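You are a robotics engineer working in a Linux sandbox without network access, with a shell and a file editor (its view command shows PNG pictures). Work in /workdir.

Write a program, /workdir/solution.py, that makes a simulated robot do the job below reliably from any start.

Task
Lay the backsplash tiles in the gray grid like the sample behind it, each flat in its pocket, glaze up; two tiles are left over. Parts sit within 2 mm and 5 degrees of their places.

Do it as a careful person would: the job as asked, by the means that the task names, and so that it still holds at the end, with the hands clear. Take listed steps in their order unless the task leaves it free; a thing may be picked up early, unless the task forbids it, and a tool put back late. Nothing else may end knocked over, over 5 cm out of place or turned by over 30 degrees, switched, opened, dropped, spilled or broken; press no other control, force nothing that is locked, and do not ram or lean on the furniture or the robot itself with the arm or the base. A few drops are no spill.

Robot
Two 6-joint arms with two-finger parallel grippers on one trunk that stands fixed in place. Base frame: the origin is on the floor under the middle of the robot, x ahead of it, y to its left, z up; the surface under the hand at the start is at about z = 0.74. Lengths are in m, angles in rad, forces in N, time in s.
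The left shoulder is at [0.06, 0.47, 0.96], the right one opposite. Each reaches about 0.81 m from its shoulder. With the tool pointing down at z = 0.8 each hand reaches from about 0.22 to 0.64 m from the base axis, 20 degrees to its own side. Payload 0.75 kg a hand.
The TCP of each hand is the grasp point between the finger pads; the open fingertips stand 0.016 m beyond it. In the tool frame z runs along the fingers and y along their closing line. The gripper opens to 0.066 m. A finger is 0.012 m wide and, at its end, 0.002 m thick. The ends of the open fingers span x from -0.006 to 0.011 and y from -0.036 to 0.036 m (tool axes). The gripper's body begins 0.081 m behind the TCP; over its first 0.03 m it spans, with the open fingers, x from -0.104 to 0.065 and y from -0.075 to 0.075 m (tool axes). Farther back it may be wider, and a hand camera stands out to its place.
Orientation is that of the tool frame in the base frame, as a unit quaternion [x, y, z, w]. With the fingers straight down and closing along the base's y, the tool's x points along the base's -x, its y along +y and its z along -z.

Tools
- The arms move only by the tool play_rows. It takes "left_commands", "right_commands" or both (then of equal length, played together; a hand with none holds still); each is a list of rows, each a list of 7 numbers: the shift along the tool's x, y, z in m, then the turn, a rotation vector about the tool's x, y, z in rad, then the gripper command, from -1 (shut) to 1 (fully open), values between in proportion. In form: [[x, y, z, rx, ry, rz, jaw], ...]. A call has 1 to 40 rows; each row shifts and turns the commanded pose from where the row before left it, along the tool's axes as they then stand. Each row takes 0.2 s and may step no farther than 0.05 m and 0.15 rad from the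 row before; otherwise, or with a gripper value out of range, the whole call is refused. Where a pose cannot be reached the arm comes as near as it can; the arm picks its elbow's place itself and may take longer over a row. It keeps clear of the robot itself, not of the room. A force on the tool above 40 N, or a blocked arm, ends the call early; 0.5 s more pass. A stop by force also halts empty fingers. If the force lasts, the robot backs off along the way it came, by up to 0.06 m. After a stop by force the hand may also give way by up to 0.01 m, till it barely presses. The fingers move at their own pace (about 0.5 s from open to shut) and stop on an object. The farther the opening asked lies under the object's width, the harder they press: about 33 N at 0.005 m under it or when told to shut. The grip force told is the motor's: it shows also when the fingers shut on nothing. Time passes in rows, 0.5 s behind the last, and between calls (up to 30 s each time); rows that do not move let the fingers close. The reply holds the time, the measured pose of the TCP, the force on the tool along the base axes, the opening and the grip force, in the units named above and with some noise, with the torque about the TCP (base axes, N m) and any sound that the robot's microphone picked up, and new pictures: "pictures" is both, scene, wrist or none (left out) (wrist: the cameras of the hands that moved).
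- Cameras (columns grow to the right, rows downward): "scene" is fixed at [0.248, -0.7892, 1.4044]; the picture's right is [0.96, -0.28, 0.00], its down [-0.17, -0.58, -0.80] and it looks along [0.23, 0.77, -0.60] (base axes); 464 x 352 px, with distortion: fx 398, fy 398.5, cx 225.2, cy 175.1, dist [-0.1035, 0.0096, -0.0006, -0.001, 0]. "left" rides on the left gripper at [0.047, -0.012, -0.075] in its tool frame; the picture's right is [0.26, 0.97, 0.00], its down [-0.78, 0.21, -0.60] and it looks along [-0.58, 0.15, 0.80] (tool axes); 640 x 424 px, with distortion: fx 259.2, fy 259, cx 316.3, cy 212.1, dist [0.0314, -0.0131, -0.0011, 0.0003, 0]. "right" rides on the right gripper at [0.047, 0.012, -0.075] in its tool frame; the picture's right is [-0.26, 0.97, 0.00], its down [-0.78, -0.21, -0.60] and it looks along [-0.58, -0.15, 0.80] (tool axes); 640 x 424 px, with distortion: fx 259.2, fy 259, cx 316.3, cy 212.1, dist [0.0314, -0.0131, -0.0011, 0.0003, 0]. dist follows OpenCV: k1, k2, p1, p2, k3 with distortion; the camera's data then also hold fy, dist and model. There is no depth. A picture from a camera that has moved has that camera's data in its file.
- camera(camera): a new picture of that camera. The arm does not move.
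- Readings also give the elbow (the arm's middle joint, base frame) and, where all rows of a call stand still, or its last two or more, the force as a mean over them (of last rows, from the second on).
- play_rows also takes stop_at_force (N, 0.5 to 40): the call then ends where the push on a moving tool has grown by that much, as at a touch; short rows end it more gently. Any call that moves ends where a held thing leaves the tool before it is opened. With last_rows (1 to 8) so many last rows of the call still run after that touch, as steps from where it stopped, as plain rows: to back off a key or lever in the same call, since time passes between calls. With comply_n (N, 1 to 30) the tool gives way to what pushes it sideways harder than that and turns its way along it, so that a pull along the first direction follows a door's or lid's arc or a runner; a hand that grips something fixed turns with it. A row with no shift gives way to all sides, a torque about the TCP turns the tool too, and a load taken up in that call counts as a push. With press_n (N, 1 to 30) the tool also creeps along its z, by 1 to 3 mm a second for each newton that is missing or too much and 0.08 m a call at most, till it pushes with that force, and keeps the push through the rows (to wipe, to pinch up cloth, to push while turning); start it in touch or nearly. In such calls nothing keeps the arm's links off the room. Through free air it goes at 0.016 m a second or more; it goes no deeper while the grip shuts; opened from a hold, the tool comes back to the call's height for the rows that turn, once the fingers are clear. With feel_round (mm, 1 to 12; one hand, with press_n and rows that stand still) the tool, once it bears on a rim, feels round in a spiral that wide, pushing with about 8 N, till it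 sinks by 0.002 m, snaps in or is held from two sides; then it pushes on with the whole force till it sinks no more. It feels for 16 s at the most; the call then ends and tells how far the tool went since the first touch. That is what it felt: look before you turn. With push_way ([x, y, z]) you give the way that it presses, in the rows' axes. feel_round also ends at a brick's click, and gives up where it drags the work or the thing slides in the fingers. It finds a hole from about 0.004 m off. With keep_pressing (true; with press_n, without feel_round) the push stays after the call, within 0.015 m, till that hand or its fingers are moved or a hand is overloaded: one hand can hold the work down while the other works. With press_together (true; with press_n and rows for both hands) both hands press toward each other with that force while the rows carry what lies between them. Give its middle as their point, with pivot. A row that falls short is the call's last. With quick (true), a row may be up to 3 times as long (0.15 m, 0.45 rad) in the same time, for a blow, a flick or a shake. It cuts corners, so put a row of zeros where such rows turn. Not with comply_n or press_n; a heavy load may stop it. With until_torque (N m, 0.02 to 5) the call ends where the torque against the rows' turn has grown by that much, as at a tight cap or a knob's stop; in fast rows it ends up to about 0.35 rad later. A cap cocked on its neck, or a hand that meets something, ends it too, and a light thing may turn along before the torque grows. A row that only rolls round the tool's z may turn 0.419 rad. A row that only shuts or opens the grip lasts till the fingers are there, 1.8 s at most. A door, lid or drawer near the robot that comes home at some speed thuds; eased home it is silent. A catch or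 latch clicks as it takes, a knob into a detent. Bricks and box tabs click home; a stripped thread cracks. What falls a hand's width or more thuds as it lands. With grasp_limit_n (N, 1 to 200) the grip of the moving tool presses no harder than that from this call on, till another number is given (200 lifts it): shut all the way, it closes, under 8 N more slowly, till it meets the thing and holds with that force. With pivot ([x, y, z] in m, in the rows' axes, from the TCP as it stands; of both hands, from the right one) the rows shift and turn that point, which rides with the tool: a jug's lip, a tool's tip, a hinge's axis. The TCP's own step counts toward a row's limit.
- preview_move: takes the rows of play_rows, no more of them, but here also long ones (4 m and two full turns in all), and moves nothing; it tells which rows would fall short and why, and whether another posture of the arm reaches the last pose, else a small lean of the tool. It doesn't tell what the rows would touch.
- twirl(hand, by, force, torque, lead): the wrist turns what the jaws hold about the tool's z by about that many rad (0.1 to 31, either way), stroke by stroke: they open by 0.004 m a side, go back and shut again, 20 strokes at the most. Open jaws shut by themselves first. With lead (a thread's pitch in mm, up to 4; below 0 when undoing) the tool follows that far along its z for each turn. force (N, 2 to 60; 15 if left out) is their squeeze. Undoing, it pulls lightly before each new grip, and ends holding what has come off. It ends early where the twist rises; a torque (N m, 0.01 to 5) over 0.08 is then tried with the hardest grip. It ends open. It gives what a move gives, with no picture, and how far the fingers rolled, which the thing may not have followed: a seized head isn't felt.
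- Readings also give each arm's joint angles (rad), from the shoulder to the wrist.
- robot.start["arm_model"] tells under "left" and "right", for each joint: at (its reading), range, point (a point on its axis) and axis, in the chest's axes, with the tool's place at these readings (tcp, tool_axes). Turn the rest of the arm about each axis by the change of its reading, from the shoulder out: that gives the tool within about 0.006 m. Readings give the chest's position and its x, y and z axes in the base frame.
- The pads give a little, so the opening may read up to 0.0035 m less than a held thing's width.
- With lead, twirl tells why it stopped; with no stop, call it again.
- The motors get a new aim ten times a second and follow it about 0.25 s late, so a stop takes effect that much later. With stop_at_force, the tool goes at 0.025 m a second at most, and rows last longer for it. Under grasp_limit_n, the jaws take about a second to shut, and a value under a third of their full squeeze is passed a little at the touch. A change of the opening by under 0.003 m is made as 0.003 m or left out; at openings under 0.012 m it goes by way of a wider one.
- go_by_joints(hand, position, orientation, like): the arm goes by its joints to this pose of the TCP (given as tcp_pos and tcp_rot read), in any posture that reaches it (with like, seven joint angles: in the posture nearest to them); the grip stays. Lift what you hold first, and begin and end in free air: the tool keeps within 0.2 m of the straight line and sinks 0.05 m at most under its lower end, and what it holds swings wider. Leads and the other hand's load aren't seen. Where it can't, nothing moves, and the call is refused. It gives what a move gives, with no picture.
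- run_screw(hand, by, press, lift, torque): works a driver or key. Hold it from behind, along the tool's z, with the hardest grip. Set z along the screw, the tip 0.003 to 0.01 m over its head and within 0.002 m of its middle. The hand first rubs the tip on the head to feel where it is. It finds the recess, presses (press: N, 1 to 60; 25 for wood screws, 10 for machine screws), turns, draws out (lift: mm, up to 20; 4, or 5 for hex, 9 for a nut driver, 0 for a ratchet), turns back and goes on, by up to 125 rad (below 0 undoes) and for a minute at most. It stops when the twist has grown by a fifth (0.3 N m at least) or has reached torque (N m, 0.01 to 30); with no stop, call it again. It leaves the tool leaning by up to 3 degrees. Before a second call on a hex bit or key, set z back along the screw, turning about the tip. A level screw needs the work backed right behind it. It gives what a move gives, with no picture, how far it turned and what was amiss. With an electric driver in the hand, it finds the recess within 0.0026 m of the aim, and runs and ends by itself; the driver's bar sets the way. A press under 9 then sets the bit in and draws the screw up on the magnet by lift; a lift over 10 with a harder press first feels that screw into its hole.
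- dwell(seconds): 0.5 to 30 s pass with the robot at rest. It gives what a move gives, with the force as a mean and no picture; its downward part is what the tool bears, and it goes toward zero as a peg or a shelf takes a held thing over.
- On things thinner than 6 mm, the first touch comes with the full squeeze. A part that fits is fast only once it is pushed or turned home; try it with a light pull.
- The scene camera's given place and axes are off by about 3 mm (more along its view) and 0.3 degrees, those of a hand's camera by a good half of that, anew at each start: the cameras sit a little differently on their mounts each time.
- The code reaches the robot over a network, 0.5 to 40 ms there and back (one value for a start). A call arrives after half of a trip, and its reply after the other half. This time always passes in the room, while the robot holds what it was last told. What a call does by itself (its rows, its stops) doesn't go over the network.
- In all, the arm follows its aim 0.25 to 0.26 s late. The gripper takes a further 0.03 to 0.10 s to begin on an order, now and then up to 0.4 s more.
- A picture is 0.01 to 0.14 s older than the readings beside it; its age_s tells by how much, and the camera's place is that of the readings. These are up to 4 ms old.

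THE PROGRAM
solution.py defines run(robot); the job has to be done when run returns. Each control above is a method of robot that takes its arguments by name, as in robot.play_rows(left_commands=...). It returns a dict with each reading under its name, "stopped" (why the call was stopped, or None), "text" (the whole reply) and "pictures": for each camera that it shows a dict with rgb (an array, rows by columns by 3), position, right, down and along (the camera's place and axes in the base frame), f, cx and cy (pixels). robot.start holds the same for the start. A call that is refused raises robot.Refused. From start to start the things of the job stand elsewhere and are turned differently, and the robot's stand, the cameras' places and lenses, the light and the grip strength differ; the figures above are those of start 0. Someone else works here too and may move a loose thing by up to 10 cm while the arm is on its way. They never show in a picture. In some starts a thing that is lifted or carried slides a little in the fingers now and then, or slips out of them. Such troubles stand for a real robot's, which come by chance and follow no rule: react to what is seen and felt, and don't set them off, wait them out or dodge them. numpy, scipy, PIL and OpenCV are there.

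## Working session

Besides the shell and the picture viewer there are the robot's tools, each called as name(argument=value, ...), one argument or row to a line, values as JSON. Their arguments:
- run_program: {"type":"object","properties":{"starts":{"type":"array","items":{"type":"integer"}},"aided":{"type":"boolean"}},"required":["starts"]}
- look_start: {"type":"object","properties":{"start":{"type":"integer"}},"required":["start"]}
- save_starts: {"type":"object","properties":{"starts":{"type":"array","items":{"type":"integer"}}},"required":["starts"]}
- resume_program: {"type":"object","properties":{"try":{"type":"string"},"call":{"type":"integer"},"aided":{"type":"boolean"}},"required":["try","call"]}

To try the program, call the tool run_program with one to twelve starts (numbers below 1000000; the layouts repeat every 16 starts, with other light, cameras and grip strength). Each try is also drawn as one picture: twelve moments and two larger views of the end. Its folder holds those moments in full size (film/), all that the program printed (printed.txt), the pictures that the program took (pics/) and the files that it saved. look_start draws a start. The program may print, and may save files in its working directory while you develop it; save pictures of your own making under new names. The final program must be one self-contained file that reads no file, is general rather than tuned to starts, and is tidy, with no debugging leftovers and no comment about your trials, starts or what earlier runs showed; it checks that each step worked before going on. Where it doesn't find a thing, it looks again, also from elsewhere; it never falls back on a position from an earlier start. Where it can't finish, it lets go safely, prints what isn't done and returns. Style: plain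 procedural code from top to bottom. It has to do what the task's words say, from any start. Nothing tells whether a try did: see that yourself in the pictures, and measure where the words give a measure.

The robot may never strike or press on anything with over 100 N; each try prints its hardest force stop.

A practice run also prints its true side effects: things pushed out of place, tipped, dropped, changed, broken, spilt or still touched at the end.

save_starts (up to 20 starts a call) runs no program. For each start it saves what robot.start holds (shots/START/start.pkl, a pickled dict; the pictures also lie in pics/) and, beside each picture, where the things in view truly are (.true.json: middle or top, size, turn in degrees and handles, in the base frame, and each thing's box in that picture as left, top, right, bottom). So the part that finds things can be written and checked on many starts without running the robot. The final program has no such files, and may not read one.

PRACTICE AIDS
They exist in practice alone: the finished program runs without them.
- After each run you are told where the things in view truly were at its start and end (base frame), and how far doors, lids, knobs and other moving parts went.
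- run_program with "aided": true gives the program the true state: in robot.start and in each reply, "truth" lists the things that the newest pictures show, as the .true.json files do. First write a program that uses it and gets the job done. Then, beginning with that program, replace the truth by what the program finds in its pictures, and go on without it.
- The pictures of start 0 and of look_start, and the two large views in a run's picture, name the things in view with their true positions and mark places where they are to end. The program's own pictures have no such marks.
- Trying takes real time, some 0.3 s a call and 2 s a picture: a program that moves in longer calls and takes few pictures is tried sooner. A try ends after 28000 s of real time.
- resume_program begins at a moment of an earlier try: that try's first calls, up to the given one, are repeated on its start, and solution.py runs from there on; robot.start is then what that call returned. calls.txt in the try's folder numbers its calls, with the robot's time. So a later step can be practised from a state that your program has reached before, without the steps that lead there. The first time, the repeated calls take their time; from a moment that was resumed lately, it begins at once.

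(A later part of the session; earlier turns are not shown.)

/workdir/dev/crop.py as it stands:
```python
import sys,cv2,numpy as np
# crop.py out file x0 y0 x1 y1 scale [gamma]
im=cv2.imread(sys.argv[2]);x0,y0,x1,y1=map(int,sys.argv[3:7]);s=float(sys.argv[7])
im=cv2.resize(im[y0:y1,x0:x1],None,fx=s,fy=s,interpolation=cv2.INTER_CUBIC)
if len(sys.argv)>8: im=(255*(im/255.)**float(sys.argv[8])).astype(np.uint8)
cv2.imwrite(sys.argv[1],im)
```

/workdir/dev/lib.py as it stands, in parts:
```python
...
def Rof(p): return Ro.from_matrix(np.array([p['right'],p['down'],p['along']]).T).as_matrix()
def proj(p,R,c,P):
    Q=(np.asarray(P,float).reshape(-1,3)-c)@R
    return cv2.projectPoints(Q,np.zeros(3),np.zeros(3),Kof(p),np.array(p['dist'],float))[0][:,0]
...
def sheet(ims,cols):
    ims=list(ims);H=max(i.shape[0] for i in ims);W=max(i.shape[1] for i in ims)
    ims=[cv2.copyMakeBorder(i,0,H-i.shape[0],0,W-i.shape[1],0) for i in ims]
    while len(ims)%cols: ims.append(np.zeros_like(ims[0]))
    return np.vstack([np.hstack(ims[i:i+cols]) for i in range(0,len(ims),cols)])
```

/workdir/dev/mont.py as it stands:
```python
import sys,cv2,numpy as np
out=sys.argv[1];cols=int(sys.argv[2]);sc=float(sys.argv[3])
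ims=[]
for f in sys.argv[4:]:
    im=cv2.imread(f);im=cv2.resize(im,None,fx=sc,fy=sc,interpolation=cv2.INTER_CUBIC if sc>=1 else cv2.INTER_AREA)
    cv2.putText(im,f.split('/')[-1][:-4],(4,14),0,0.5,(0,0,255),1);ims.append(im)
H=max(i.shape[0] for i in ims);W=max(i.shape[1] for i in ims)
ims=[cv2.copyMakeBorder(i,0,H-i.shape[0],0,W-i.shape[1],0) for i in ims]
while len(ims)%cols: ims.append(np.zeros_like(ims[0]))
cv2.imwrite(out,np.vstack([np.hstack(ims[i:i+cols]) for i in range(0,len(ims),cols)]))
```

View /workdir/dev/prof.png

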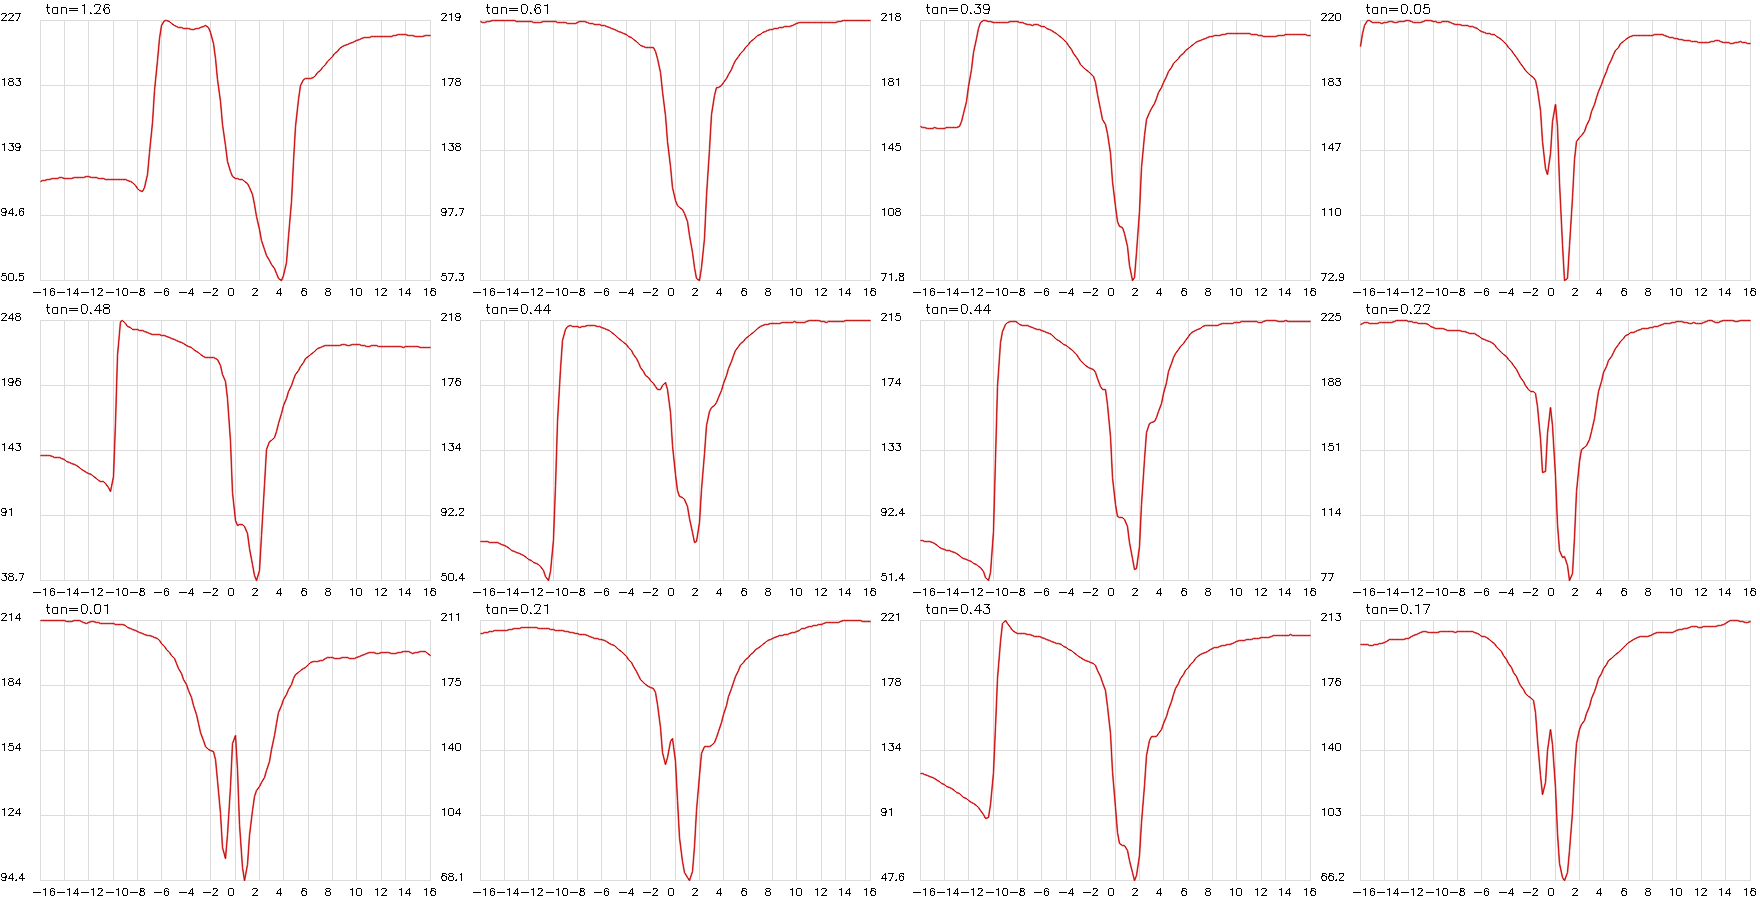

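```bash
cd /workdir/dev; cat > reach.py <<'E'
from lib import *
PAT={'large cream':(0,0,3,2),'short brown':(3,0,1,2),'square teal':(4,0,2,2),'short black':(6,0,2,1),'square white':(6,1,2,2),'short white':(0,2,1,2),'square black':(1,2,2,2),'short teal':(3,2,2,1),'small yellow':(5,2,1,1),'long brown':(3,3,3,1),'small teal':(6,3,1,1),'small cream':(7,3,1,1)}
def truth(s):
    th={}
    for c in ['scene','left','right']:
        for t in json.load(open(f'../shots/{s}/pics/000_{c}.true.json'))['things']: th[t['name']]=t
    return th
def slack(tip,z,side):
    w=tip-0.2157*z-np.array([0.06,0.47*side,0.96])
    ez=0.3058*np.sin(0.153+0.03);ex=0.3058*np.cos(0.153+0.03)
    return ex+np.sqrt(max(0.09-(w[2]-ez)**2,0))-np.hypot(*w[:2])
def mint(tip,yaws,margin=0.008):
    best=(99,None)
    for side in(1,-1):
        for y in yaws:
            for t in range(0,80):
                z=np.array([np.sin(np.radians(t))*np.cos(y),np.sin(np.radians(t))*np.sin(y),-np.cos(np.radians(t))])
                if slack(tip,z,side)>margin:
                    if t<best[0]:best=(t,'L' if side>0 else 'R',round(np.degrees(y))%360)
                    break
    return best
if __name__=='__main__':
  print('   ',' '.join(f'{n[:2]+n.split()[1][:3]:>6}' for n in PAT))
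  for s in range(16):
    th=truth(s);g=th['laying grid'];a=np.radians(g['yaw']);u=np.array([np.cos(a),np.sin(a),0]);v=np.array([-np.sin(a),np.cos(a),0])
    o=[];o2=[]
    for n,(c,r,w,h) in PAT.items():
        p=np.array(g['centre'])+u*(c+w/2-4)*.028+v*(2-r-h/2)*.028;p[2]=0.764
        ys=[a,a+np.pi]+([a+np.pi/2,a-np.pi/2] if w<3 else [])
        b=mint(p,ys);o.append(f'{b[0]:>4}{b[1] or "-"} ')
        t=th.get(n+' tile')
        if t:
            y=np.radians(t['yaw']);p=np.array(t['centre']);p[2]=.748
            b=mint(p,[y,y+np.pi]+([y+np.pi/2,y-np.pi/2] if w<3 else []));o2.append(f'{b[0]:>4}{b[1] or "-"} ')
        else:o2.append('    ? ')
    print(f'{s:2d} P',' '.join(o),g['centre'][:2],g['yaw']);print('   T',' '.join(o2))
E
python3 reach.py
```

```text
     lacre  shbro  sqtea  shbla  sqwhi  shwhi  sqbla  shtea  smyel  lobro  smtea  smcre
 0 P   99-    27R    15R     7R     0R    13L    23R    10R     0R     0R     0R     0R  [0.535, -0.06] -90.0
   T    0R     0L     0L     0R     9L     0R     0R     0L     0L    99-     0R     0L 
 1 P    6L    17L    29R    16R     4R     0L     0L     8L    12R     5L     0R     0R  [0.499, 0.029] -94.0
   T    0R     0L     0L     0R     0L     0R     0R     0L     0L    99-     0R     6L 
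 2 P    0R     1R     7R    21R     9R     0R     0R     0R     0R     0R     0R     0R  [0.471, -0.069] -20.0
   T    0R     0L     0L     0R     0L     0R     0R     0L     0L     0R     0R     0L 
 3 P    4R     0R     0R     0R     0R     1R     0R     0R     0R     0R     0R     0R  [0.443, -0.105] -96.0
   T    0R     0L     0L     0R    37L     0R     3R     3L     0L     0R     0R     0L 
 4 P   99-    30R    19R    13R     1R    99-    25R    13R     5R     3R     0R     0R  [0.585, -0.106] -91.0
   T    0R     0L     0R     0R    41L     0R    19R     7L     0L    37R     0R     0L 
 5 P    0L     0L     1L    13L     6R     0L     0L     0R     0R     0R     0R     0R  [0.397, -0.012] -12.0
   T    0R     0L     0L     0R     0L     0R     0R     0L     0L     0R     0R     0L 
 6 P   25R     8R     0R     0R     0R     4L    11L     0R     0R     0R     0R     0R  [0.483, -0.06] -107.0
   T    0R     0L     0L     0R     0L     0R     0R     0L     0L     0R     0R     0L 
 7 P   22L    47L    32R    23R    11R     0L    10L    25R    15R    19R     2R     0R  [0.543, -0.007] -82.0
   T    0R     0L     0L     0R     5L     0R     0R     0L     0L     0R     0R     0L 
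 8 P   13L    20R    23R    34R    20R     1R     2R     9R    12R     8R     7R    10R  [0.539, -0.054] -37.0
   T    0R     0L     0L     0R     6L     0R     0R     0L     0L    99-     0R     4L 
 9 P   19R     3R     0R     0R     0R     0L     4R     0R     0R     0R     0R     0R  [0.461, -0.065] -99.0
   T    0R     0L     0L     0R     0L     0R     0R     0L     0L     6R     0R     0L 
10 P    6R    22R    38R    99-    99-     0R     0R    13R    26R    10R    27R    38R  [0.522, -0.036] 2.0
   T    0R     0L     0L     0R    15L     0R    11R     0L     0L    99-     0R     0L 
11 P   10L    11R     0R     0R     0R     0L     0L     1R     0R     0R     0R     0R  [0.449, -0.016] -104.0
   T    0R     0L     0L     0R     0L     0R     0R     0L     0L    99-     0R     0L 
12 P   12L    30L    20R    10R     0R     0L     0L    16R     4R     4R     0R     0R  [0.501, -0.007] -88.0
   T    0R     0L     0L     0R    26L     0R     0R     0L     0L    99-     0R     0L 
13 P    0L     5L    10L     0R     0R     0L     0L     0L     1L     0L     0L     0R  [0.454, 0.038] -112.0
   T    0R     0L     0L    15R     0L     0R     0R     0L     0L    13R     0R     0L 
14 P   38L    99-    47R    35R    21R     8L    20L    36R    24R    42L    11R     6R  [0.578, -0.006] -81.0
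   T    0R     0L     0L     0R    17L     0R    13R     0L     0L    99-     0R     0L 
15 P   31L    37L    35R    18R     6R     0L     6L    27L    14R    14R     0R     0R  [0.53, 0.001] -93.0
   T    0R     0L     0L     0R     0L     0R     0R     0L     0L     0R     0R     0L 
```

```bash
cd /workdir; cat > dev/kin.py <<'E'
import numpy as np
from scipy.spatial.transform import Rotation as Ro
SIDE={'left':1,'right':-1}
def rx(a): c,s=np.cos(a),np.sin(a);return np.array([[1,0,0],[0,c,-s],[0,s,c]])
def ry(a): c,s=np.cos(a),np.sin(a);return np.array([[c,0,s],[0,1,0],[-s,0,c]])
def rz(a): c,s=np.cos(a),np.sin(a);return np.array([[c,-s,0],[s,c,0],[0,0,1]])
CT=np.array([[0,0,1],[0,1,0],[-1,0,0.]])
LO=np.array([-3.054,-1.815,0.035,-3.054,-1.833,-3.054]);HI=np.array([3.054,1.2217,3.107,3.054,2.199,3.054])
def fk(h,q):
    s=SIDE[h]
    A=rz(-s*q[0])@ry(q[1]);e=np.array([0.06,0.47*s,0.96])+A@[0.06,0,0.3]
    B=A@ry(q[2]-np.pi/2);w=e+B[:,0]*0.3
    R=B@rx(-s*q[3])@ry(q[4])@rx(-s*q[5])@CT
    return w+0.1997*R[:,2],R
def ik(h,p,R):
    s=SIDE[h];w=p-0.1997*R[:,2]-[0.06,0.47*s,0.96]
    psi=np.arctan2(w[1],w[0]);r=np.hypot(w[0],w[1]);d=np.hypot(r,w[2]);L=np.hypot(.06,.3)
    if d>=L+0.3: return None
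    el=np.arctan2(w[2],r)+np.arccos((L*L+d*d-0.09)/(2*L*d))
    q2=np.arctan2(.3,.06)-el
    pitch=-np.arctan2(w[2]-L*np.sin(el),r-L*np.cos(el))
    M=(rz(psi)@ry(pitch)).T@R@CT.T
    return np.array([-s*psi,q2,pitch-q2+np.pi/2,-s*np.arctan2(M[1,0],-M[2,0]),np.arccos(np.clip(M[0,0],-1,1)),-s*np.arctan2(M[0,1],M[0,2])])
def att(yaw,tilt):
    "tool x toward heading yaw, fingers leaning out by tilt"
    return rz(yaw)@ry(-tilt)@np.diag([1.,-1,-1])
def rv(R): return Ro.from_matrix(R).as_rotvec()
def rot(v): return Ro.from_rotvec(v).as_matrix()
E
cat > dev/exphead.py <<'E'
import pickle,time
class X:
    def __init__(s,robot):
        s.robot=robot;st=robot.start;s.log=[];s.r=st
        s.cmd={h:(np.array(st[h+'_tcp_pos']),Ro.from_quat(st[h+'_tcp_rot']).as_matrix()) for h in SIDE}
        s.jaw={h:1. for h in SIDE}
    def q(s,h): return np.delete(np.array(s.r[h+'_joint angles']),2)
    def qc(s,h):
        q=ik(h,*s.cmd[h]);m=s.q(h);return q+np.round((m-q)/2/np.pi)*2*np.pi
    def play(s,h,poses,pic=None,tag='',hold=2,**k):
        rows=[]
        for p,R in poses:
            p0,R0=s.cmd[h];rows.append([*map(float,R0.T@(p-p0)),*map(float,rv(R0.T@R)),s.jaw[h]]);s.cmd[h]=(p,R)
        rows+=[[0,0,0,0,0,0,s.jaw[h]]]*hold
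        while len(rows)>40:
            s.robot.play_rows(**{h+'_commands':rows[:36]});rows=rows[36:]
        if pic:k['pictures']=pic
        s.r=r=s.robot.play_rows(**{h+'_commands':rows},**k)
        s.log.append(dict(h=h,cmd=s.cmd[h],r=r,tag=tag))
        if r['stopped']:print('STOP',tag,r['stopped'],r['text'][:300])
        return r
    def goq(s,h,q,n=None,**k):
        q0=s.qc(h)
        if n is None:
            n=1
            while True:
                P=[fk(h,q0+(q-q0)*i/n) for i in range(n+1)]
                if all(np.linalg.norm(a[0]-b[0])<0.03 and np.linalg.norm(rv(a[1].T@b[1]))<0.14 for a,b in zip(P,P[1:])):break
                n+=1
        return s.play(h,[fk(h,q0+(q-q0)*i/n) for i in range(1,n+1)],**k)
    def line(s,h,p,R=None,step=0.02,**k):
        p0,R0=s.cmd[h];p=np.array(p,float);R=R0 if R is None else R;v=rv(R0.T@R)
        n=int(max(1,np.ceil(np.linalg.norm(p-p0)/step),np.ceil(np.linalg.norm(v)/0.14)))
        return s.play(h,[(p0+(p-p0)*i/n,R0@rot(v*i/n)) for i in range(1,n+1)],**k)
    def save(s): pickle.dump(s.log,open('log.pkl','wb'))
E
cat > dev/e2.py <<'E'
def run(robot):
    x=X(robot);rng=np.random.default_rng(1)
    g=[t for t in robot.start['truth'] if 'grid' in t['name']][0];G=np.array(g['centre'])
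    for h in('right','left'):
        s=SIDE[h];o='left' if h=='right' else 'right'
        x.line(o,[0.25,0.38*-s,1.0])
        x.line(h,[0.33,0.12*s,1.0])
        n=0
        while n<22:
            yaw=-s*np.radians(rng.uniform(-45,35) if n<13 else rng.uniform(55,120));tilt=np.radians(rng.uniform(0,40))
            p=G+[rng.uniform(-.13,.03),rng.uniform(-.12,.12),rng.uniform(.07,.2)]
            q=ik(h,p,att(yaw,tilt))
            if q is None or (q<LO+.05).any() or (q>HI-.05).any() or q[4]<0.25:continue
            if abs(q[5]-x.q(h)[5])>2.5:
                x.line(h,[0.36,0.12*s,0.95]);x.goq(h,ik(h,np.array([0.36,0.12*s,0.95]),att(yaw,0.1)) if abs(ik(h,np.array([0.36,0.12*s,0.95]),att(yaw,0.1))[5]-q[5])<2 else np.r_[x.qc(h)[:5],q[5]])
            x.goq(h,q,pic='wrist',tag='rand');n+=1
        if h=='right':
            x.line(h,[0.36,0.12*s,0.95]);x.goq(h,ik(h,np.array([0.36,0.12*s,0.95]),att(0,0.1)))
            q=ik(h,G+[-0.01,-0.02,0.07],att(0,0.45));x.goq(h,q,pic='wrist',tag='base')
            for j in range(6):
                a=[.004,.004,.004,.01,.01,.01][j]
                for k in [1,2,3,4,5,4,3,2,1,0,-1,-2,0]:
                    d=np.zeros(6);d[j]=a*k
                    x.goq(h,q+d,pic='wrist' if k in(5,2,-2,0) else None,tag=f'j{j} {k}')
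        x.line(h,[0.36,0.12*s,0.97])
    x.save()
E
cat dev/kin.py dev/exphead.py dev/e2.py > solution.py; cd dev; python3 - <<'E'
from kin import *
import pickle
for h,p,R,r in pickle.load(open('../runs/003_start0/log.pkl','rb')):
    q=np.delete(np.array(r[h+'_joint angles']),2);a,A=fk(h,q);Q=Ro.from_quat(r[h+'_tcp_rot']).as_matrix()
    print(h,((a-r[h+'_tcp_pos'])*1000).round(1),np.degrees(rv(A@Q.T)).round(2),((ik(h,p,R)-q)*1000).round(1))
E
```

```text
left [0.3 0.  0. ] [ 0.09  0.03 -0.08] [-3.7 -7.5  4.9 -3.  -0.8 -3.7]
right [-0.2  0.5  0.1] [0.02 0.02 0.08] [-2.5  7.7 -9.9 -2.   0.9 -4.5]
right [ 0.3  0.2 -0.2] [0.03 0.02 0.02] [-6.6  3.4 -4.  -2.  -0.8 -5.6]
right [ 0.   0.6 -0.3] [ 0.07 -0.01  0.19] [-5.4  5.5 -8.8 -2.  -0.1 -3.4]
right [ 0.5 -0.2 -0.6] [-0.05  0.09  0.07] [-3.4  0.1  4.  -2.  -4.4 -3.4]
right [ 0.2 -0.3  0.2] [-0.01 -0.04  0.07] [ -3.4  -2.9   9.   -2.  -11.4  -3.4]
right [ 0.7  0.2 -0.3] [0.04 0.04 0.01] [-3.4 -4.9 11.  -7.  -9.4 -0.4]
right [ 0.4 -0.4 -0.7] [0.03 0.11 0.01] [-3.4 -4.9  9.  -7.   1.6 -0.4]
right [0.2 0.7 0.2] [0.04 0.01 0.03] [  4.8 -21.5  17.5 -16.4  -5.9  14.5]
right [ 0.2 -0.2 -0.4] [-0.07  0.11  0.06] [-4.3  1.2 -0.3 -3.  -6.3 -6.3]
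right [ 0.2  0.7 -0.3] [0.04 0.01 0.14] [ -9.9 -18.3  13.6  -3.   -3.7  -5.9]
right [-0.4  0.2 -0.7] [-0.08  0.05  0.08] [-8.1  4.9 11.7 -7.  -5.  -4.1]
right [-0.  -0.  -0.1] [0.01 0.06 0.22] [  3.3  -2.8  15.6 -26.    5.6  25.3]
right [ 0.5 -0.1 -0.3] [-0.08  0.09  0.04] [-5.9  3.5 -4.6 -3.  -1.2 -3.9]
right [ 0.2  0.2 -0.3] [ 0.02 -0.05  0.11] [-5.9  0.5  0.4 -3.   7.8 -1.9]
right [ 0.6 -0.3 -0.3] [-0.03 -0.04  0.  ] [-3.9  0.5  0.4 -3.   4.8 -0.9]
right [0.1 0.9 0. ] [ 0.08 -0.11  0.14] [ 1.3  4.9 -9.7 -3.4  6.1  2.4]
right [-0.1  0.2 -0.6] [-0.11 -0.04 -0.02] [-6.1  4.  -8.7 -2.   4.8 -3.2]
```

run_program(
  starts=[0,12],
  aided=true,
)

```text
start 0: the program ran to its end; ended at 243 s after 139 calls; force stops 0; side effects: none; picture: runs/004_start0/film.png
truly, at the start (base frame, m): laying grid middle [0.535, -0.06, 0.748], turned -90.0 degrees; large cream tile middle [0.461, -0.255, 0.746], turned 2.0 degrees; short brown tile middle [0.405, 0.201, 0.746], turned -18.0 degrees; square teal tile middle [0.383, 0.1, 0.746], turned -63.0 degrees; short black tile middle [0.627, -0.363, 0.746], turned -90.0 degrees; square white tile middle [0.572, 0.128, 0.746], turned -100.0 degrees; short white tile middle [0.396, -0.326, 0.746], turned 19.0 degrees; square black tile middle [0.599, -0.252, 0.746], turned -78.0 degrees; short teal tile middle [0.476, 0.127, 0.746], turned 11.0 degrees; small yellow tile middle [0.485, 0.236, 0.746], turned -119.0 degrees; long brown tile middle [0.727, -0.336, 0.746], turned -74.0 degrees; small teal tile middle [0.544, -0.316, 0.746], turned -55.0 degrees; small cream tile middle [0.541, 0.266, 0.746], turned -72.0 degrees; mosaic sample middle [0.692, -0.07, 0.817], turned -87.0 degrees
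truly, at the end (base frame, m): laying grid middle [0.535, -0.06, 0.748], turned -90.0 degrees; large cream tile middle [0.461, -0.255, 0.746], turned 2.0 degrees; short brown tile middle [0.405, 0.201, 0.746], turned -18.0 degrees; square teal tile middle [0.383, 0.1, 0.746], turned -63.0 degrees; short black tile middle [0.627, -0.363, 0.746], turned -90.0 degrees; square white tile middle [0.572, 0.128, 0.746], turned -100.0 degrees; short white tile middle [0.396, -0.326, 0.746], turned 19.0 degrees; square black tile middle [0.599, -0.252, 0.746], turned -78.0 degrees; short teal tile middle [0.476, 0.127, 0.746], turned 11.0 degrees; small yellow tile middle [0.485, 0.236, 0.746], turned -119.0 degrees; long brown tile middle [0.727, -0.336, 0.746], turned -74.0 degrees; small teal tile middle [0.544, -0.316, 0.746], turned -55.0 degrees; small cream tile middle [0.541, 0.266, 0.746], turned -72.0 degrees; small white tile middle [0.64, 0.225, 0.746], turned -90.0 degrees; square brown tile middle [0.665, 0.14, 0.746], turned -90.0 degrees; scrap tray middle [0.52, -0.51, 0.751], turned -90.0 degrees

start 12: the program ran to its end; ended at 244 s after 138 calls; force stops 0; side effects: none; picture: runs/004_start12/film.png
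truly, at the start (base frame, m): laying grid middle [0.501, -0.007, 0.748], turned -88.0 degrees; large cream tile middle [0.488, -0.191, 0.746], turned 1.0 degrees; short brown tile middle [0.51, 0.186, 0.746], turned 27.0 degrees; square teal tile middle [0.424, 0.184, 0.746], turned -64.0 degrees; short black tile middle [0.566, -0.314, 0.746], turned -110.0 degrees; square white tile middle [0.631, 0.108, 0.746], turned -112.0 degrees; short white tile middle [0.418, -0.326, 0.746], turned 12.0 degrees; square black tile middle [0.575, -0.203, 0.746], turned -81.0 degrees; short teal tile middle [0.559, 0.255, 0.746], turned 155.0 degrees; small yellow tile middle [0.435, 0.25, 0.746], turned -82.0 degrees; long brown tile middle [0.652, -0.319, 0.746], turned -80.0 degrees; small teal tile middle [0.458, -0.265, 0.746], turned 179.0 degrees; small cream tile middle [0.612, 0.328, 0.746], turned -165.0 degrees; small white tile middle [0.64, 0.275, 0.746], turned -90.0 degrees; square brown tile middle [0.665, 0.19, 0.746], turned -90.0 degrees
truly, at the end (base frame, m): laying grid middle [0.501, -0.007, 0.748], turned -88.0 degrees; large cream tile middle [0.488, -0.191, 0.746], turned 1.0 degrees; short brown tile middle [0.51, 0.186, 0.746], turned 27.0 degrees; square teal tile middle [0.424, 0.184, 0.746], turned -64.0 degrees; short black tile middle [0.566, -0.314, 0.746], turned -110.0 degrees; square white tile middle [0.631, 0.108, 0.746], turned -112.0 degrees; short white tile middle [0.418, -0.326, 0.746], turned 12.0 degrees; square black tile middle [0.575, -0.203, 0.746], turned -81.0 degrees; short teal tile middle [0.559, 0.255, 0.746], turned 155.0 degrees; small yellow tile middle [0.435, 0.25, 0.746], turned -82.0 degrees; long brown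 tile middle [0.652, -0.319, 0.746], turned -80.0 degrees; small teal tile middle [0.458, -0.265, 0.746], turned 179.0 degrees; small cream tile middle [0.612, 0.328, 0.746], turned -165.0 degrees; tap handle middle [0.523, -0.61, 0.876], turned -90.0 degrees; scrap tray middle [0.52, -0.46, 0.751], turned -90.0 degrees; square brown tile middle [0.665, 0.19, 0.746], turned -90.0 degrees
```

```bash
cd /workdir; P=runs/003_start0/pics; python3 dev/crop.py dev/a.png $P/006_right.png 0 0 640 424 2 0.55;python3 dev/crop.py dev/b.png $P/008_right.png 0 0 640 424 2 0.55; python3 dev/mont.py dev/m.png 1 1 dev/a.png dev/b.png; python3 - <<'E'
import cv2,numpy as np
im=cv2.imread('/workdir/dev/m.png')
for k in(0,848):
  for x in range(0,1280,100): cv2.line(im,(x,k),(x,k+848),(0,255,255),1);cv2.putText(im,str(x//2),(x+2,k+30),0,.45,(0,0,255))
  for y in range(0,848,100): cv2.line(im,(0,k+y),(1280,k+y),(0,255,255),1);cv2.putText(im,str(y//2),(2,k+y+14),0,.45,(0,0,255))
cv2.imwrite('/workdir/dev/m.png',cv2.addWeighted(im,.45,cv2.imread('/workdir/dev/m.png'),.55,0))
E
```

```text
(no output)
```

View /workdir/dev/m.png

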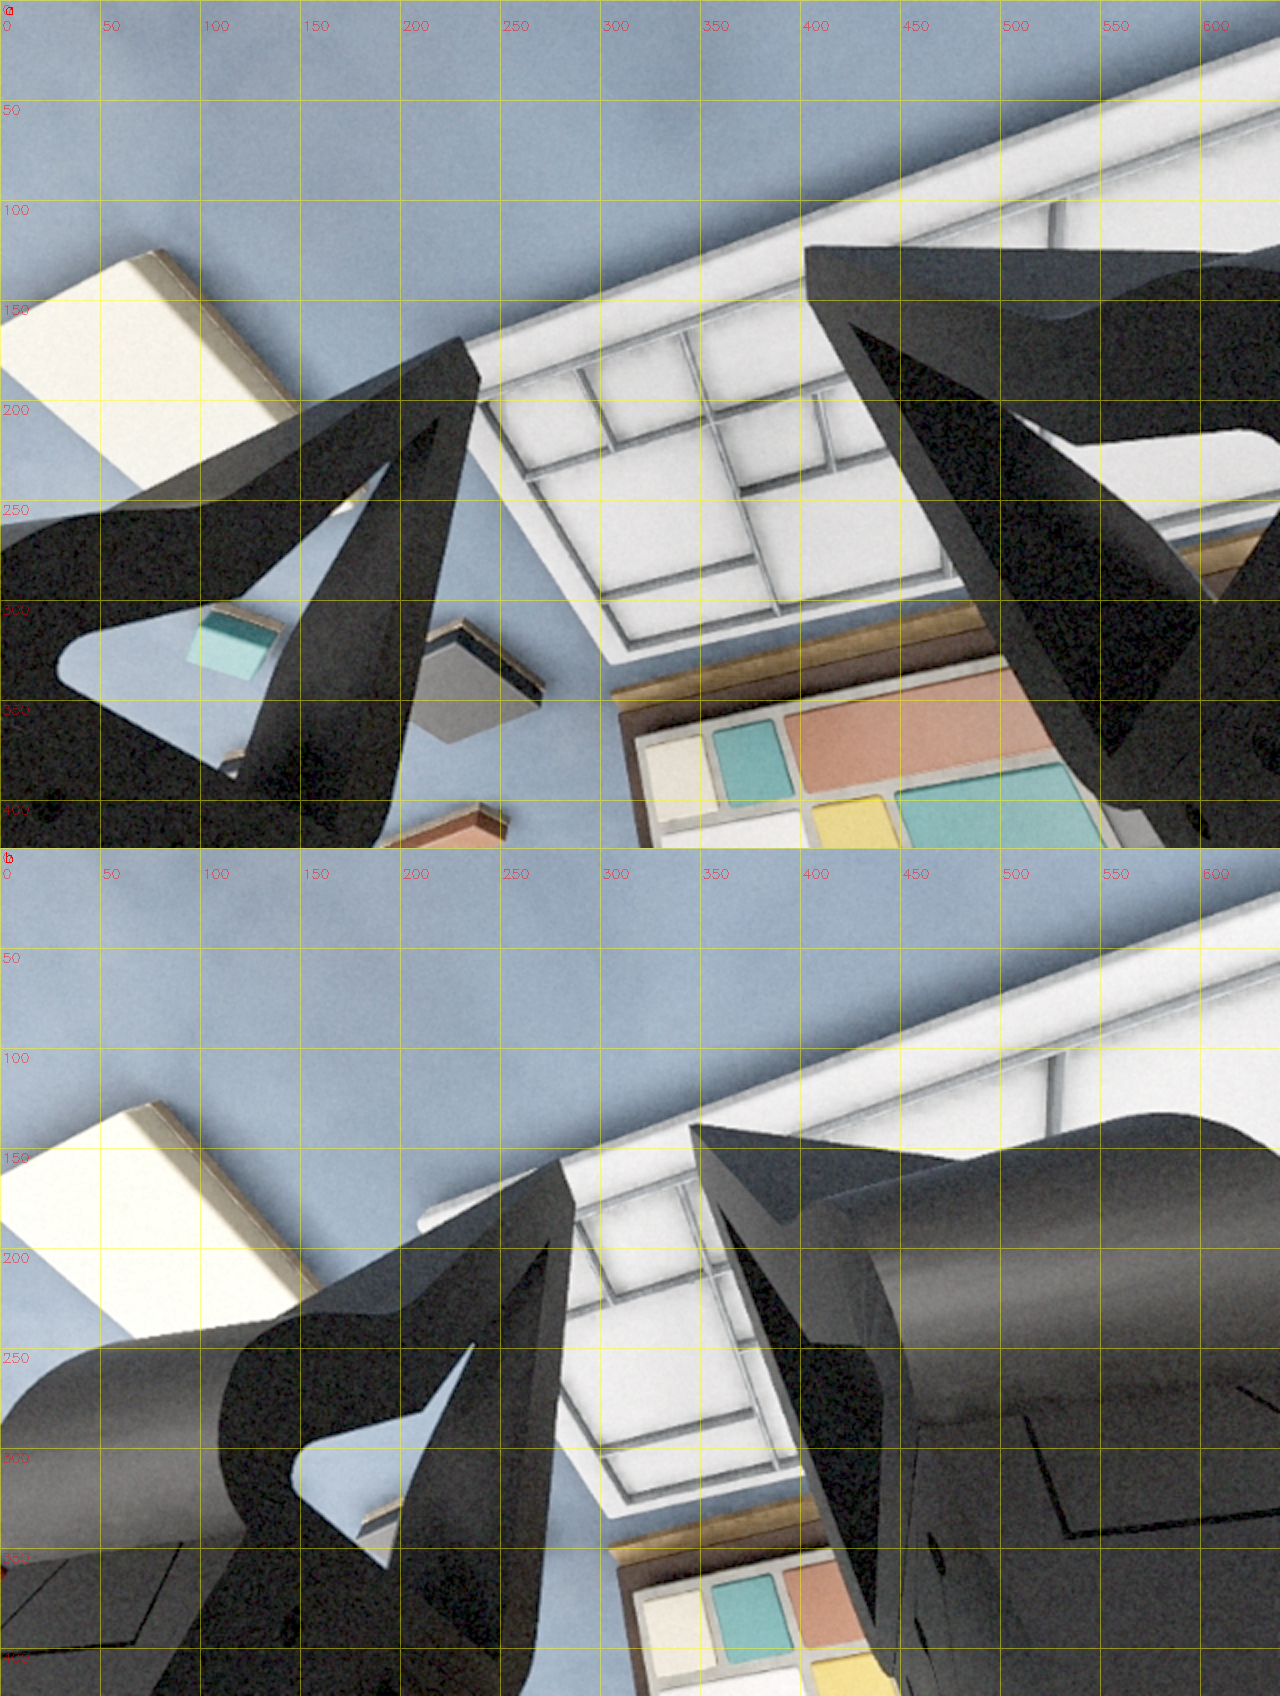

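```bash
cd /workdir/dev; cat > tri.py <<'E'
from lib import *
from kin import *
L=pickle.load(open('../runs/003_start0/log.pkl','rb'))
for i in (4,5,6,7):
    h,_,_,r=L[i];p=r['pictures']['right'];Q=Ro.from_quat(r[h+'_tcp_rot']).as_matrix()
    Rc=Q.T@Rof(p);c=Q.T@(p['position']-r[h+'_tcp_pos']);print(r['right_grip_width'],r['right_gripper_force'],c,Rc.round(4).tolist())
w0,w1=L[4][3]['right_grip_width'],L[6][3]['right_grip_width']
def tri(obs):
    f=lambda x:np.concatenate([proj(p,Rc,c,[x[0],s*(w/2+x[1]),x[2]])[0]-u for s,w,u in obs])
    o=least_squares(f,[0,0,0.]);print((o.x*1000).round(1),o.fun.round(1))
tri([(-1,w0,(230,168)),(-1,w1,(279,155.5)),(1,w0,(403,123)),(1,w1,(345,138))])
tri([(-1,w0,(240,189)),(-1,w1,(287,177.5)),(1,w0,(404,150))])
tri([(-1,w0,(110,252)),(-1,w1,(200,232)),(1,w0,(533,160)),(1,w1,(392,188))])
tri([(-1,w0,(220,207)),(-1,w1,(275,194)),(1,w0,(424,162)),(1,w1,(360,178))])
tri([(-1,w0,(120,299)),(-1,w1,(211,282)),(1,w0,(540,222)),(1,w1,(404,247))])
tri([(-1,w0,(117,389)),(-1,w1,(194,361)),(1,w0,(608,301))])
tri([(-1,w0,(195,405)),(1,w0,(540,383))])
E
python3 tri.py
```

```text
0.0659 0.0 [ 0.0471  0.013  -0.0749] [[-0.2553, -0.7767, -0.5758], [0.9669, -0.2044, -0.153], [0.0011, -0.5958, 0.8031]]
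0.0529 0.0 [ 0.0476  0.013  -0.0751] [[-0.2554, -0.7758, -0.5771], [0.9668, -0.2047, -0.1527], [0.0004, -0.5969, 0.8023]]
0.025 0.0 [ 0.0471  0.013  -0.0753] [[-0.2565, -0.7768, -0.5752], [0.9666, -0.2056, -0.1533], [0.0008, -0.5953, 0.8035]]
0.0 26.5 [ 0.0469  0.0127 -0.0753] [[-0.2568, -0.7766, -0.5753], [0.9665, -0.2064, -0.1527], [-0.0002, -0.5953, 0.8035]]
[ 8.4  1.8 22.6] [-0.3 -0.5 -2.8  0.3 -3.1  1.1  0.9  0.1]
[-2.5  2.1 23. ] [ 0.5 -0.2 -2.5  0.9 -1.9  0.1]
[ 19.6   7.8 -35.4] [ -3.5  -0.3  -6.6   1.  -10.    1.4   4.6   1. ]
[1.2 3.6 4. ] [ 0.7  1.  -2.9  2.3 -2.7 -0.1 -0.2 -1.9]
[ 11.2   7.4 -41.4] [-1.7  0.3 -5.1  1.1 -6.5  1.6  2.4 -0.7]
[ -9.1  20.5 -46.9] [ -1.1 -14.4  -3.7   3.3  -0.8   9.1]
[-37.4  15.  -47. ] [ 0.7  6.6 -0.5 -5.5]
```

```bash
cd /workdir/dev; cat >> tri.py <<'E'
print()
obs=[[(-1,w0,(230,168)),(-1,w1,(279,155.5)),(1,w0,(403,123)),(1,w1,(345,138))],
[(-1,w0,(240,189)),(-1,w1,(287,177.5)),(1,w0,(404,150))],
[(-1,w0,(110,252)),(-1,w1,(200,232)),(1,w0,(533,160)),(1,w1,(392,188))],
[(-1,w0,(220,207)),(-1,w1,(275,194)),(1,w0,(424,162)),(1,w1,(360,178))],
[(-1,w0,(120,299)),(-1,w1,(211,282)),(1,w0,(540,222)),(1,w1,(404,247))],
[(-1,w0,(117,389)),(-1,w1,(194,361))]]
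def f(x):
    return np.concatenate([proj(p,Rc,c+[0,x[0],0],[X[0],s*(w/2+X[1]),X[2]])[0]-u for ob,X in zip(obs,x[1:].reshape(-1,3)) for s,w,u in ob])
o=least_squares(f,np.zeros(19));print(o.x[0]*1000,(o.x[1:].reshape(-1,3)*1000).round(1),o.fun.round(1))
E
python3 tri.py | tail -9;  cd ..; P=runs/003_start0/pics; python3 dev/crop.py dev/a.png $P/023_right.png 200 110 460 230 6 0.5;python3 dev/crop.py dev/b.png $P/009_right.png 200 110 460 230 6 0.5; python3 dev/mont.py dev/m.png 1 1 dev/a.png dev/b.png
```

```text
[-37.4  15.  -47. ] [ 0.7  6.6 -0.5 -5.5]

-1.352434930443461 [[ 10.8   0.1  16.3]
 [  1.6  -0.3  14.8]
 [ 21.4   5.7 -37.9]
 [  4.1   1.8  -1. ]
 [ 13.4   5.3 -43.5]
 [ -6.7  18.2 -49.4]] [-0.4 -0.4  0.4 -0.4  0.1  0.3  0.3  0.3 -0.1  0.   0.9  0.1  0.6 -0.4 -2.8 -0.4  0.3 -0.4 -3.2 -0.1  2.5  1.5  0.7  1.   0.7  1.5  0.9 -0.9 -0.9 -1.7 -0.9  0.1  1.8 -0.3  0.3
  0.2  0.5 -0.4 -1.2 -8.9  1.1  8.4]
```

View /workdir/dev/m.png

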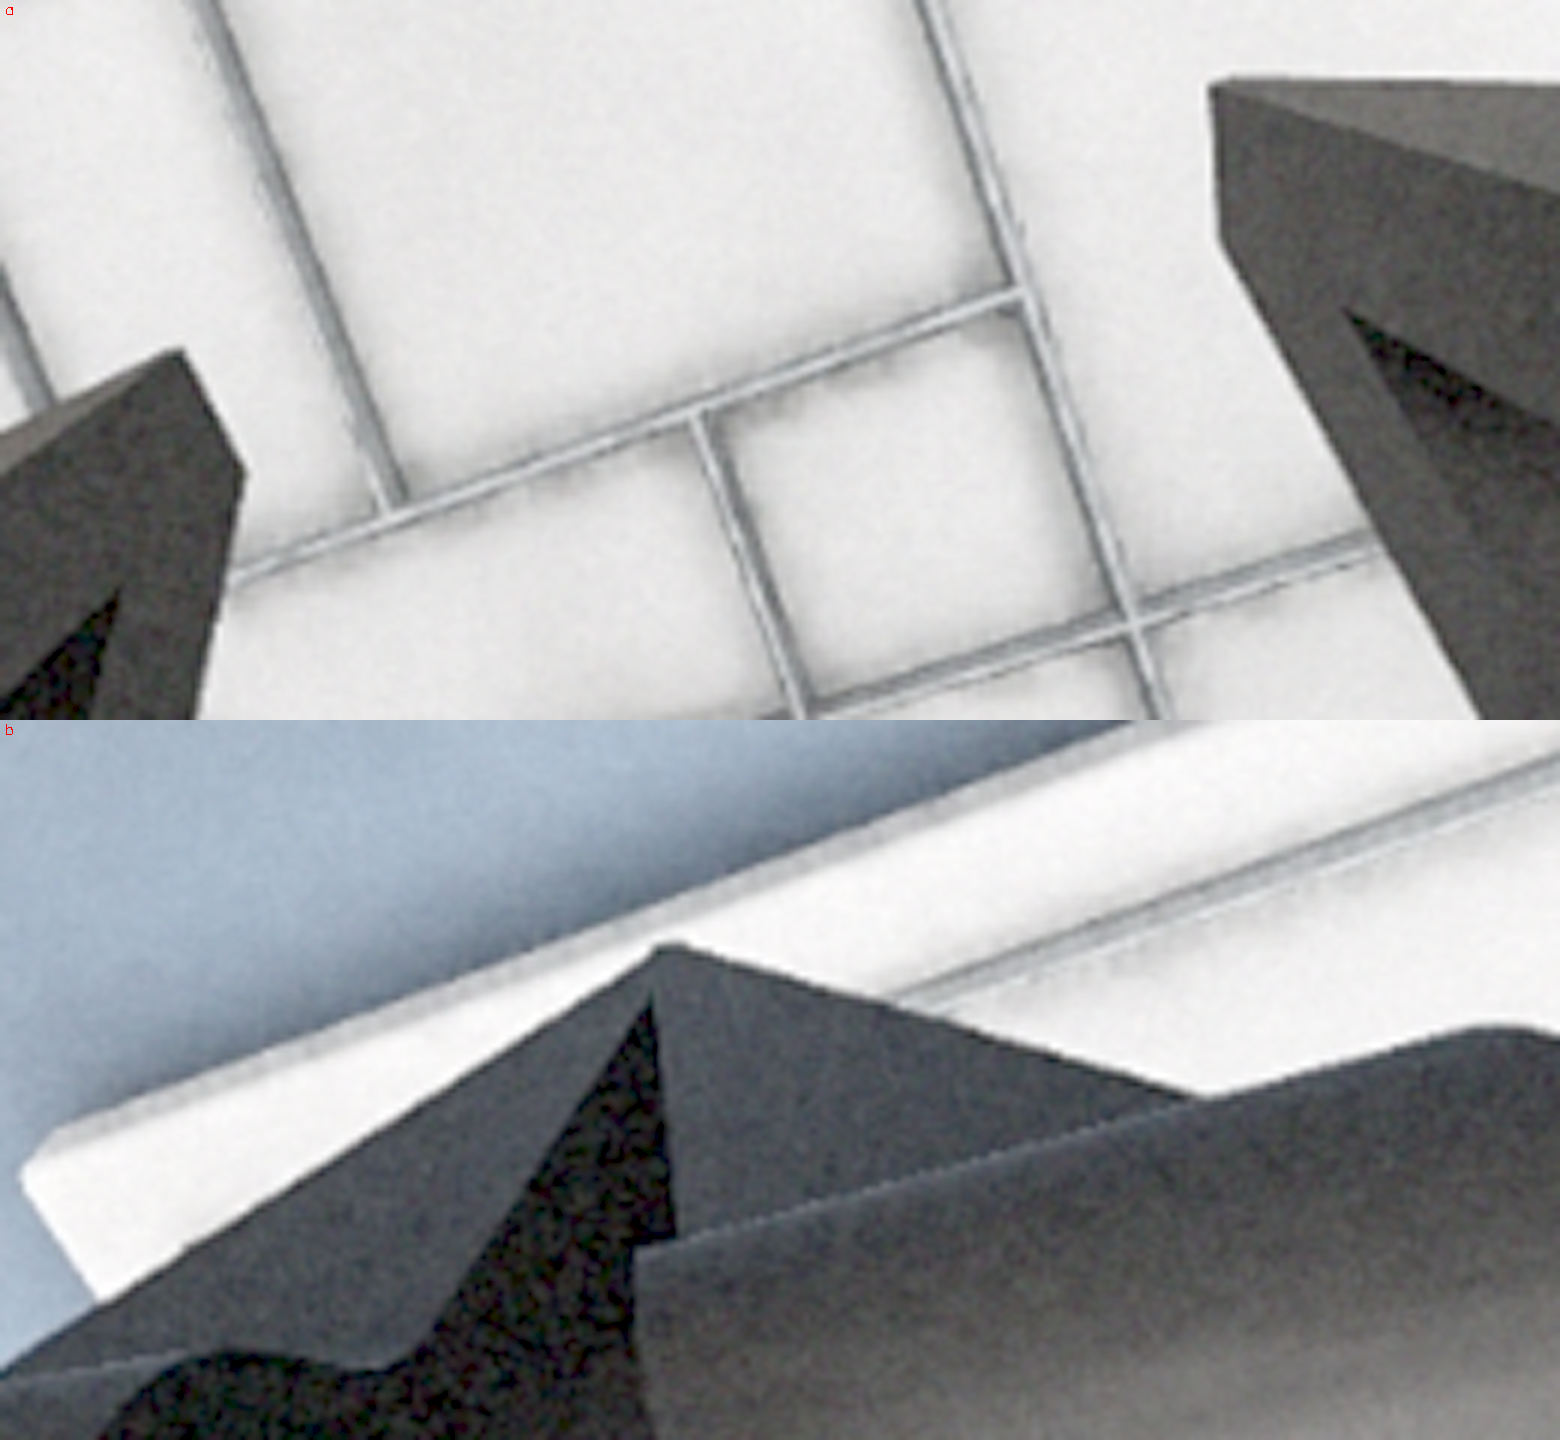

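```bash
cd /workdir/dev; cat > fmask.py <<'E'
from lib import *
from kin import *
L=pickle.load(open('../runs/003_start0/log.pkl','rb'))
BLADE=np.array([[10.8,0,16],[10.8,1.2,16],[1.6,0,15.5],[1.6,2,15.5],[21.6,0,-38],[21.6,6,-38],[-37,0,-47],[-37,16,-47],[-37,0,-62],[-37,16,-62],[12,8,-62],[12,0,-50]])/1000
ROOT=np.array([[x,y,z] for x,z in[(21.6,-38),(29,-50),(30.5,-54),(30,-58),(24,-66),(-37,-66),(-37,-47)] for y in (6,22)]+[[-37,40,-66],[-37,30,-47]])/1000
ims=[]
for i in (4,5,6,7):
    h,_,_,r=L[i];p=r['pictures']['right'];Q=Ro.from_quat(r[h+'_tcp_rot']).as_matrix()
    Rc=Q.T@Rof(p);c=Q.T@(p['position']-r[h+'_tcp_pos'])+[0,-.00135,0]
    im=(255*(p['rgb'][:,:,::-1]/255.)**.55).astype(np.uint8).copy()
    for s in(-1,1):
        for B,col in((BLADE,(0,0,255)),(ROOT,(0,255,0))):
            P=(B+[0,r['right_grip_width']/2,0])*[1,s,1]
            Qc=(P-c)@Rc;u=Qc[:,:2]/np.maximum(Qc[:,2:],.002)*p['f']+[p['cx'],p['cy']]
            cv2.polylines(im,[cv2.convexHull(u.astype(np.int32))],True,col,1)
    ims.append(im)
cv2.imwrite('m.png',sheet(ims,2))
E
python3 fmask.py
```

```text
(no output)
```

View /workdir/dev/m.png

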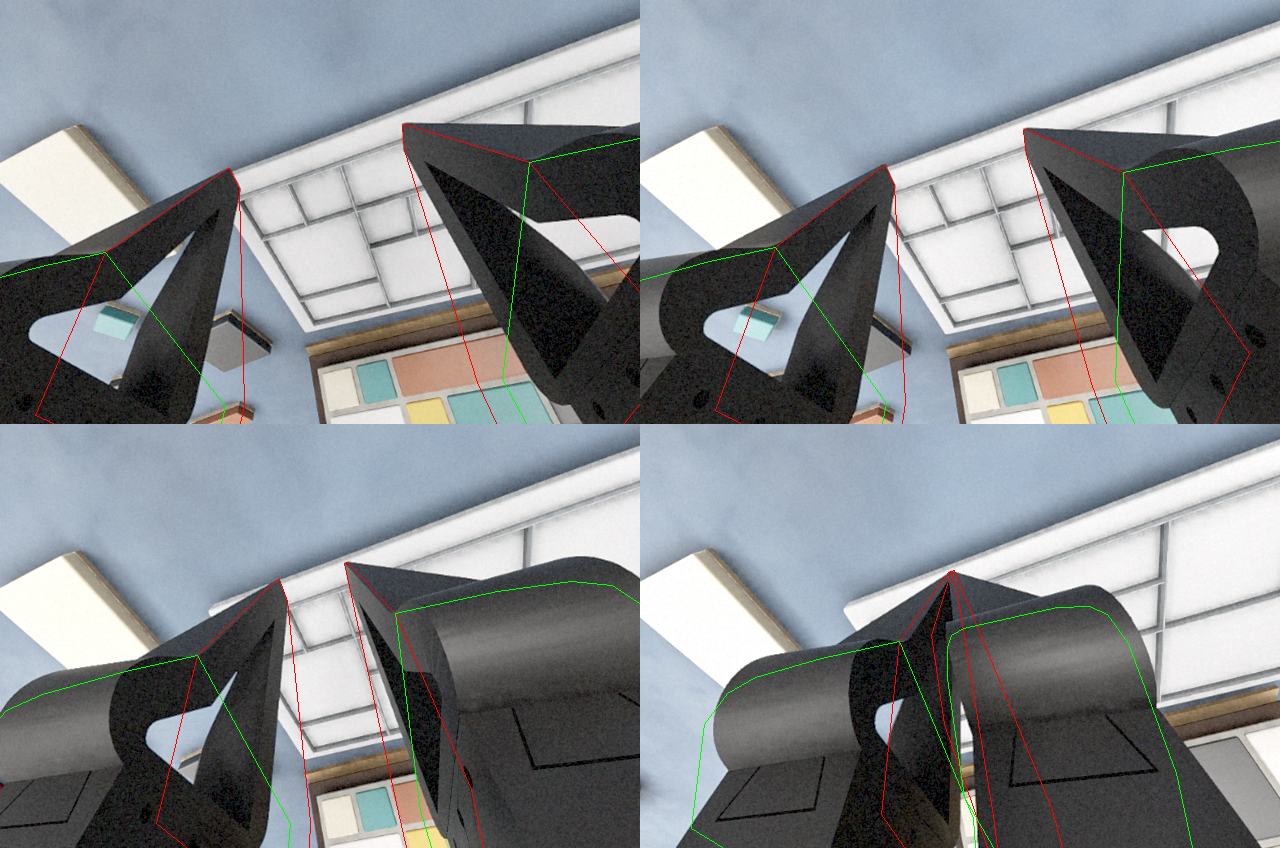

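```bash
cd /workdir/dev; cat > fmask2.py <<'E'
from lib import *
from kin import *
from scipy import ndimage
L=pickle.load(open('../runs/003_start0/log.pkl','rb'))
BLADE=np.array([[10.8,0,16],[10.8,1.2,16],[1.6,0,15.5],[21.6,6,-38],[21.6,20,-38],[-20,8,-47],[-15,9,-56],[-15,25,-56]])
ROOT=np.array([[x,y,z] for x,z in[(22,-38),(29,-48),(31,-54),(26,-62),(0,-68)] for y in (6,21)]+[[-10,9,-50]],float)
D=[]
for i in (4,5,6,7):
    h,_,_,r=L[i];p=r['pictures']['right'];Q=Ro.from_quat(r[h+'_tcp_rot']).as_matrix()
    Rc=Q.T@Rof(p);c=Q.T@(p['position']-r[h+'_tcp_pos'])+[0,-.00135,0]
    g=cv2.GaussianBlur(p['rgb'],(0,0),1).astype(int);m=(g.max(2)<75)&(g.max(2)-g.min(2)<22)
    m=cv2.morphologyEx(m.astype(np.uint8),cv2.MORPH_OPEN,np.ones((5,5)));m[:105]=0
    D.append((p,Rc,c,r['right_grip_width'],m>0))
def mask(x,d):
    p,Rc,c,w,_=d;m=np.zeros((424,640),np.uint8)
    for s in(-1,1):
        for B in(x[:len(BLADE)],x[len(BLADE):]):
            P=(B/1000+[0,w/2,0])*[1,s,1]
            Qc=(P-c)@Rc;n=Qc[:,:2]/np.maximum(Qc[:,2:],.002);r2=np.minimum((n**2).sum(1,keepdims=True),2)
            u=n*(1+.0314*r2-.0131*r2*r2)*p['f']+[p['cx'],p['cy']]
            cv2.fillConvexPoly(m,cv2.convexHull(u.round().astype(np.int32)),1)
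    return m>0
x=np.vstack([BLADE,ROOT]);x0=x.copy()
def cost(x): return sum(6*(d[4]&~m).sum()+(m&~d[4]).sum() for d in D for m in[mask(x,d)])+3*((x-x0)**2).sum()
b=cost(x)
for st in(4,2,2,1,1,.5,.5):
    for i in range(3,len(x)):
        for j in range(3):
            for s in(st,-st):
                while True:
                    y=x.copy();y[i,j]+=s;c=cost(y)
                    if c<b:b,x=c,y
                    else:break
    print(b)
print(x[:len(BLADE)].tolist(),x[len(BLADE):].tolist())
ims=[]
for d in D:
    im=(255*(d[0]['rgb'][:,:,::-1]/255.)**.55).astype(np.uint8).copy()
    cv2.drawContours(im,cv2.findContours(mask(x,d).astype(np.uint8),cv2.RETR_LIST,1)[0],-1,(0,0,255));ims.append(im)
cv2.imwrite('m.png',sheet(ims,2))
E
python3 fmask2.py
```

```text
158865.0
139806.0
137228.0
133849.0
132573.0
130968.25
130895.75
[[10.8, 0.0, 16.0], [10.8, 1.2, 16.0], [1.6, 0.0, 15.5], [29.6, 5.5, -42.0], [17.1, 42.0, -66.5], [-35.0, 12.0, -64.0], [-20.0, 5.0, -48.0], [-15.0, 25.0, -56.0]] [[28.0, 4.0, -40.0], [26.0, 34.0, -42.0], [29.0, 6.0, -48.0], [29.0, 21.0, -48.0], [31.0, 6.0, -54.0], [33.0, 20.0, -53.0], [25.5, 3.5, -63.5], [27.5, 21.0, -61.5], [0.0, 6.0, -68.0], [0.0, 19.0, -65.5], [-10.0, 9.0, -50.0]]
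```

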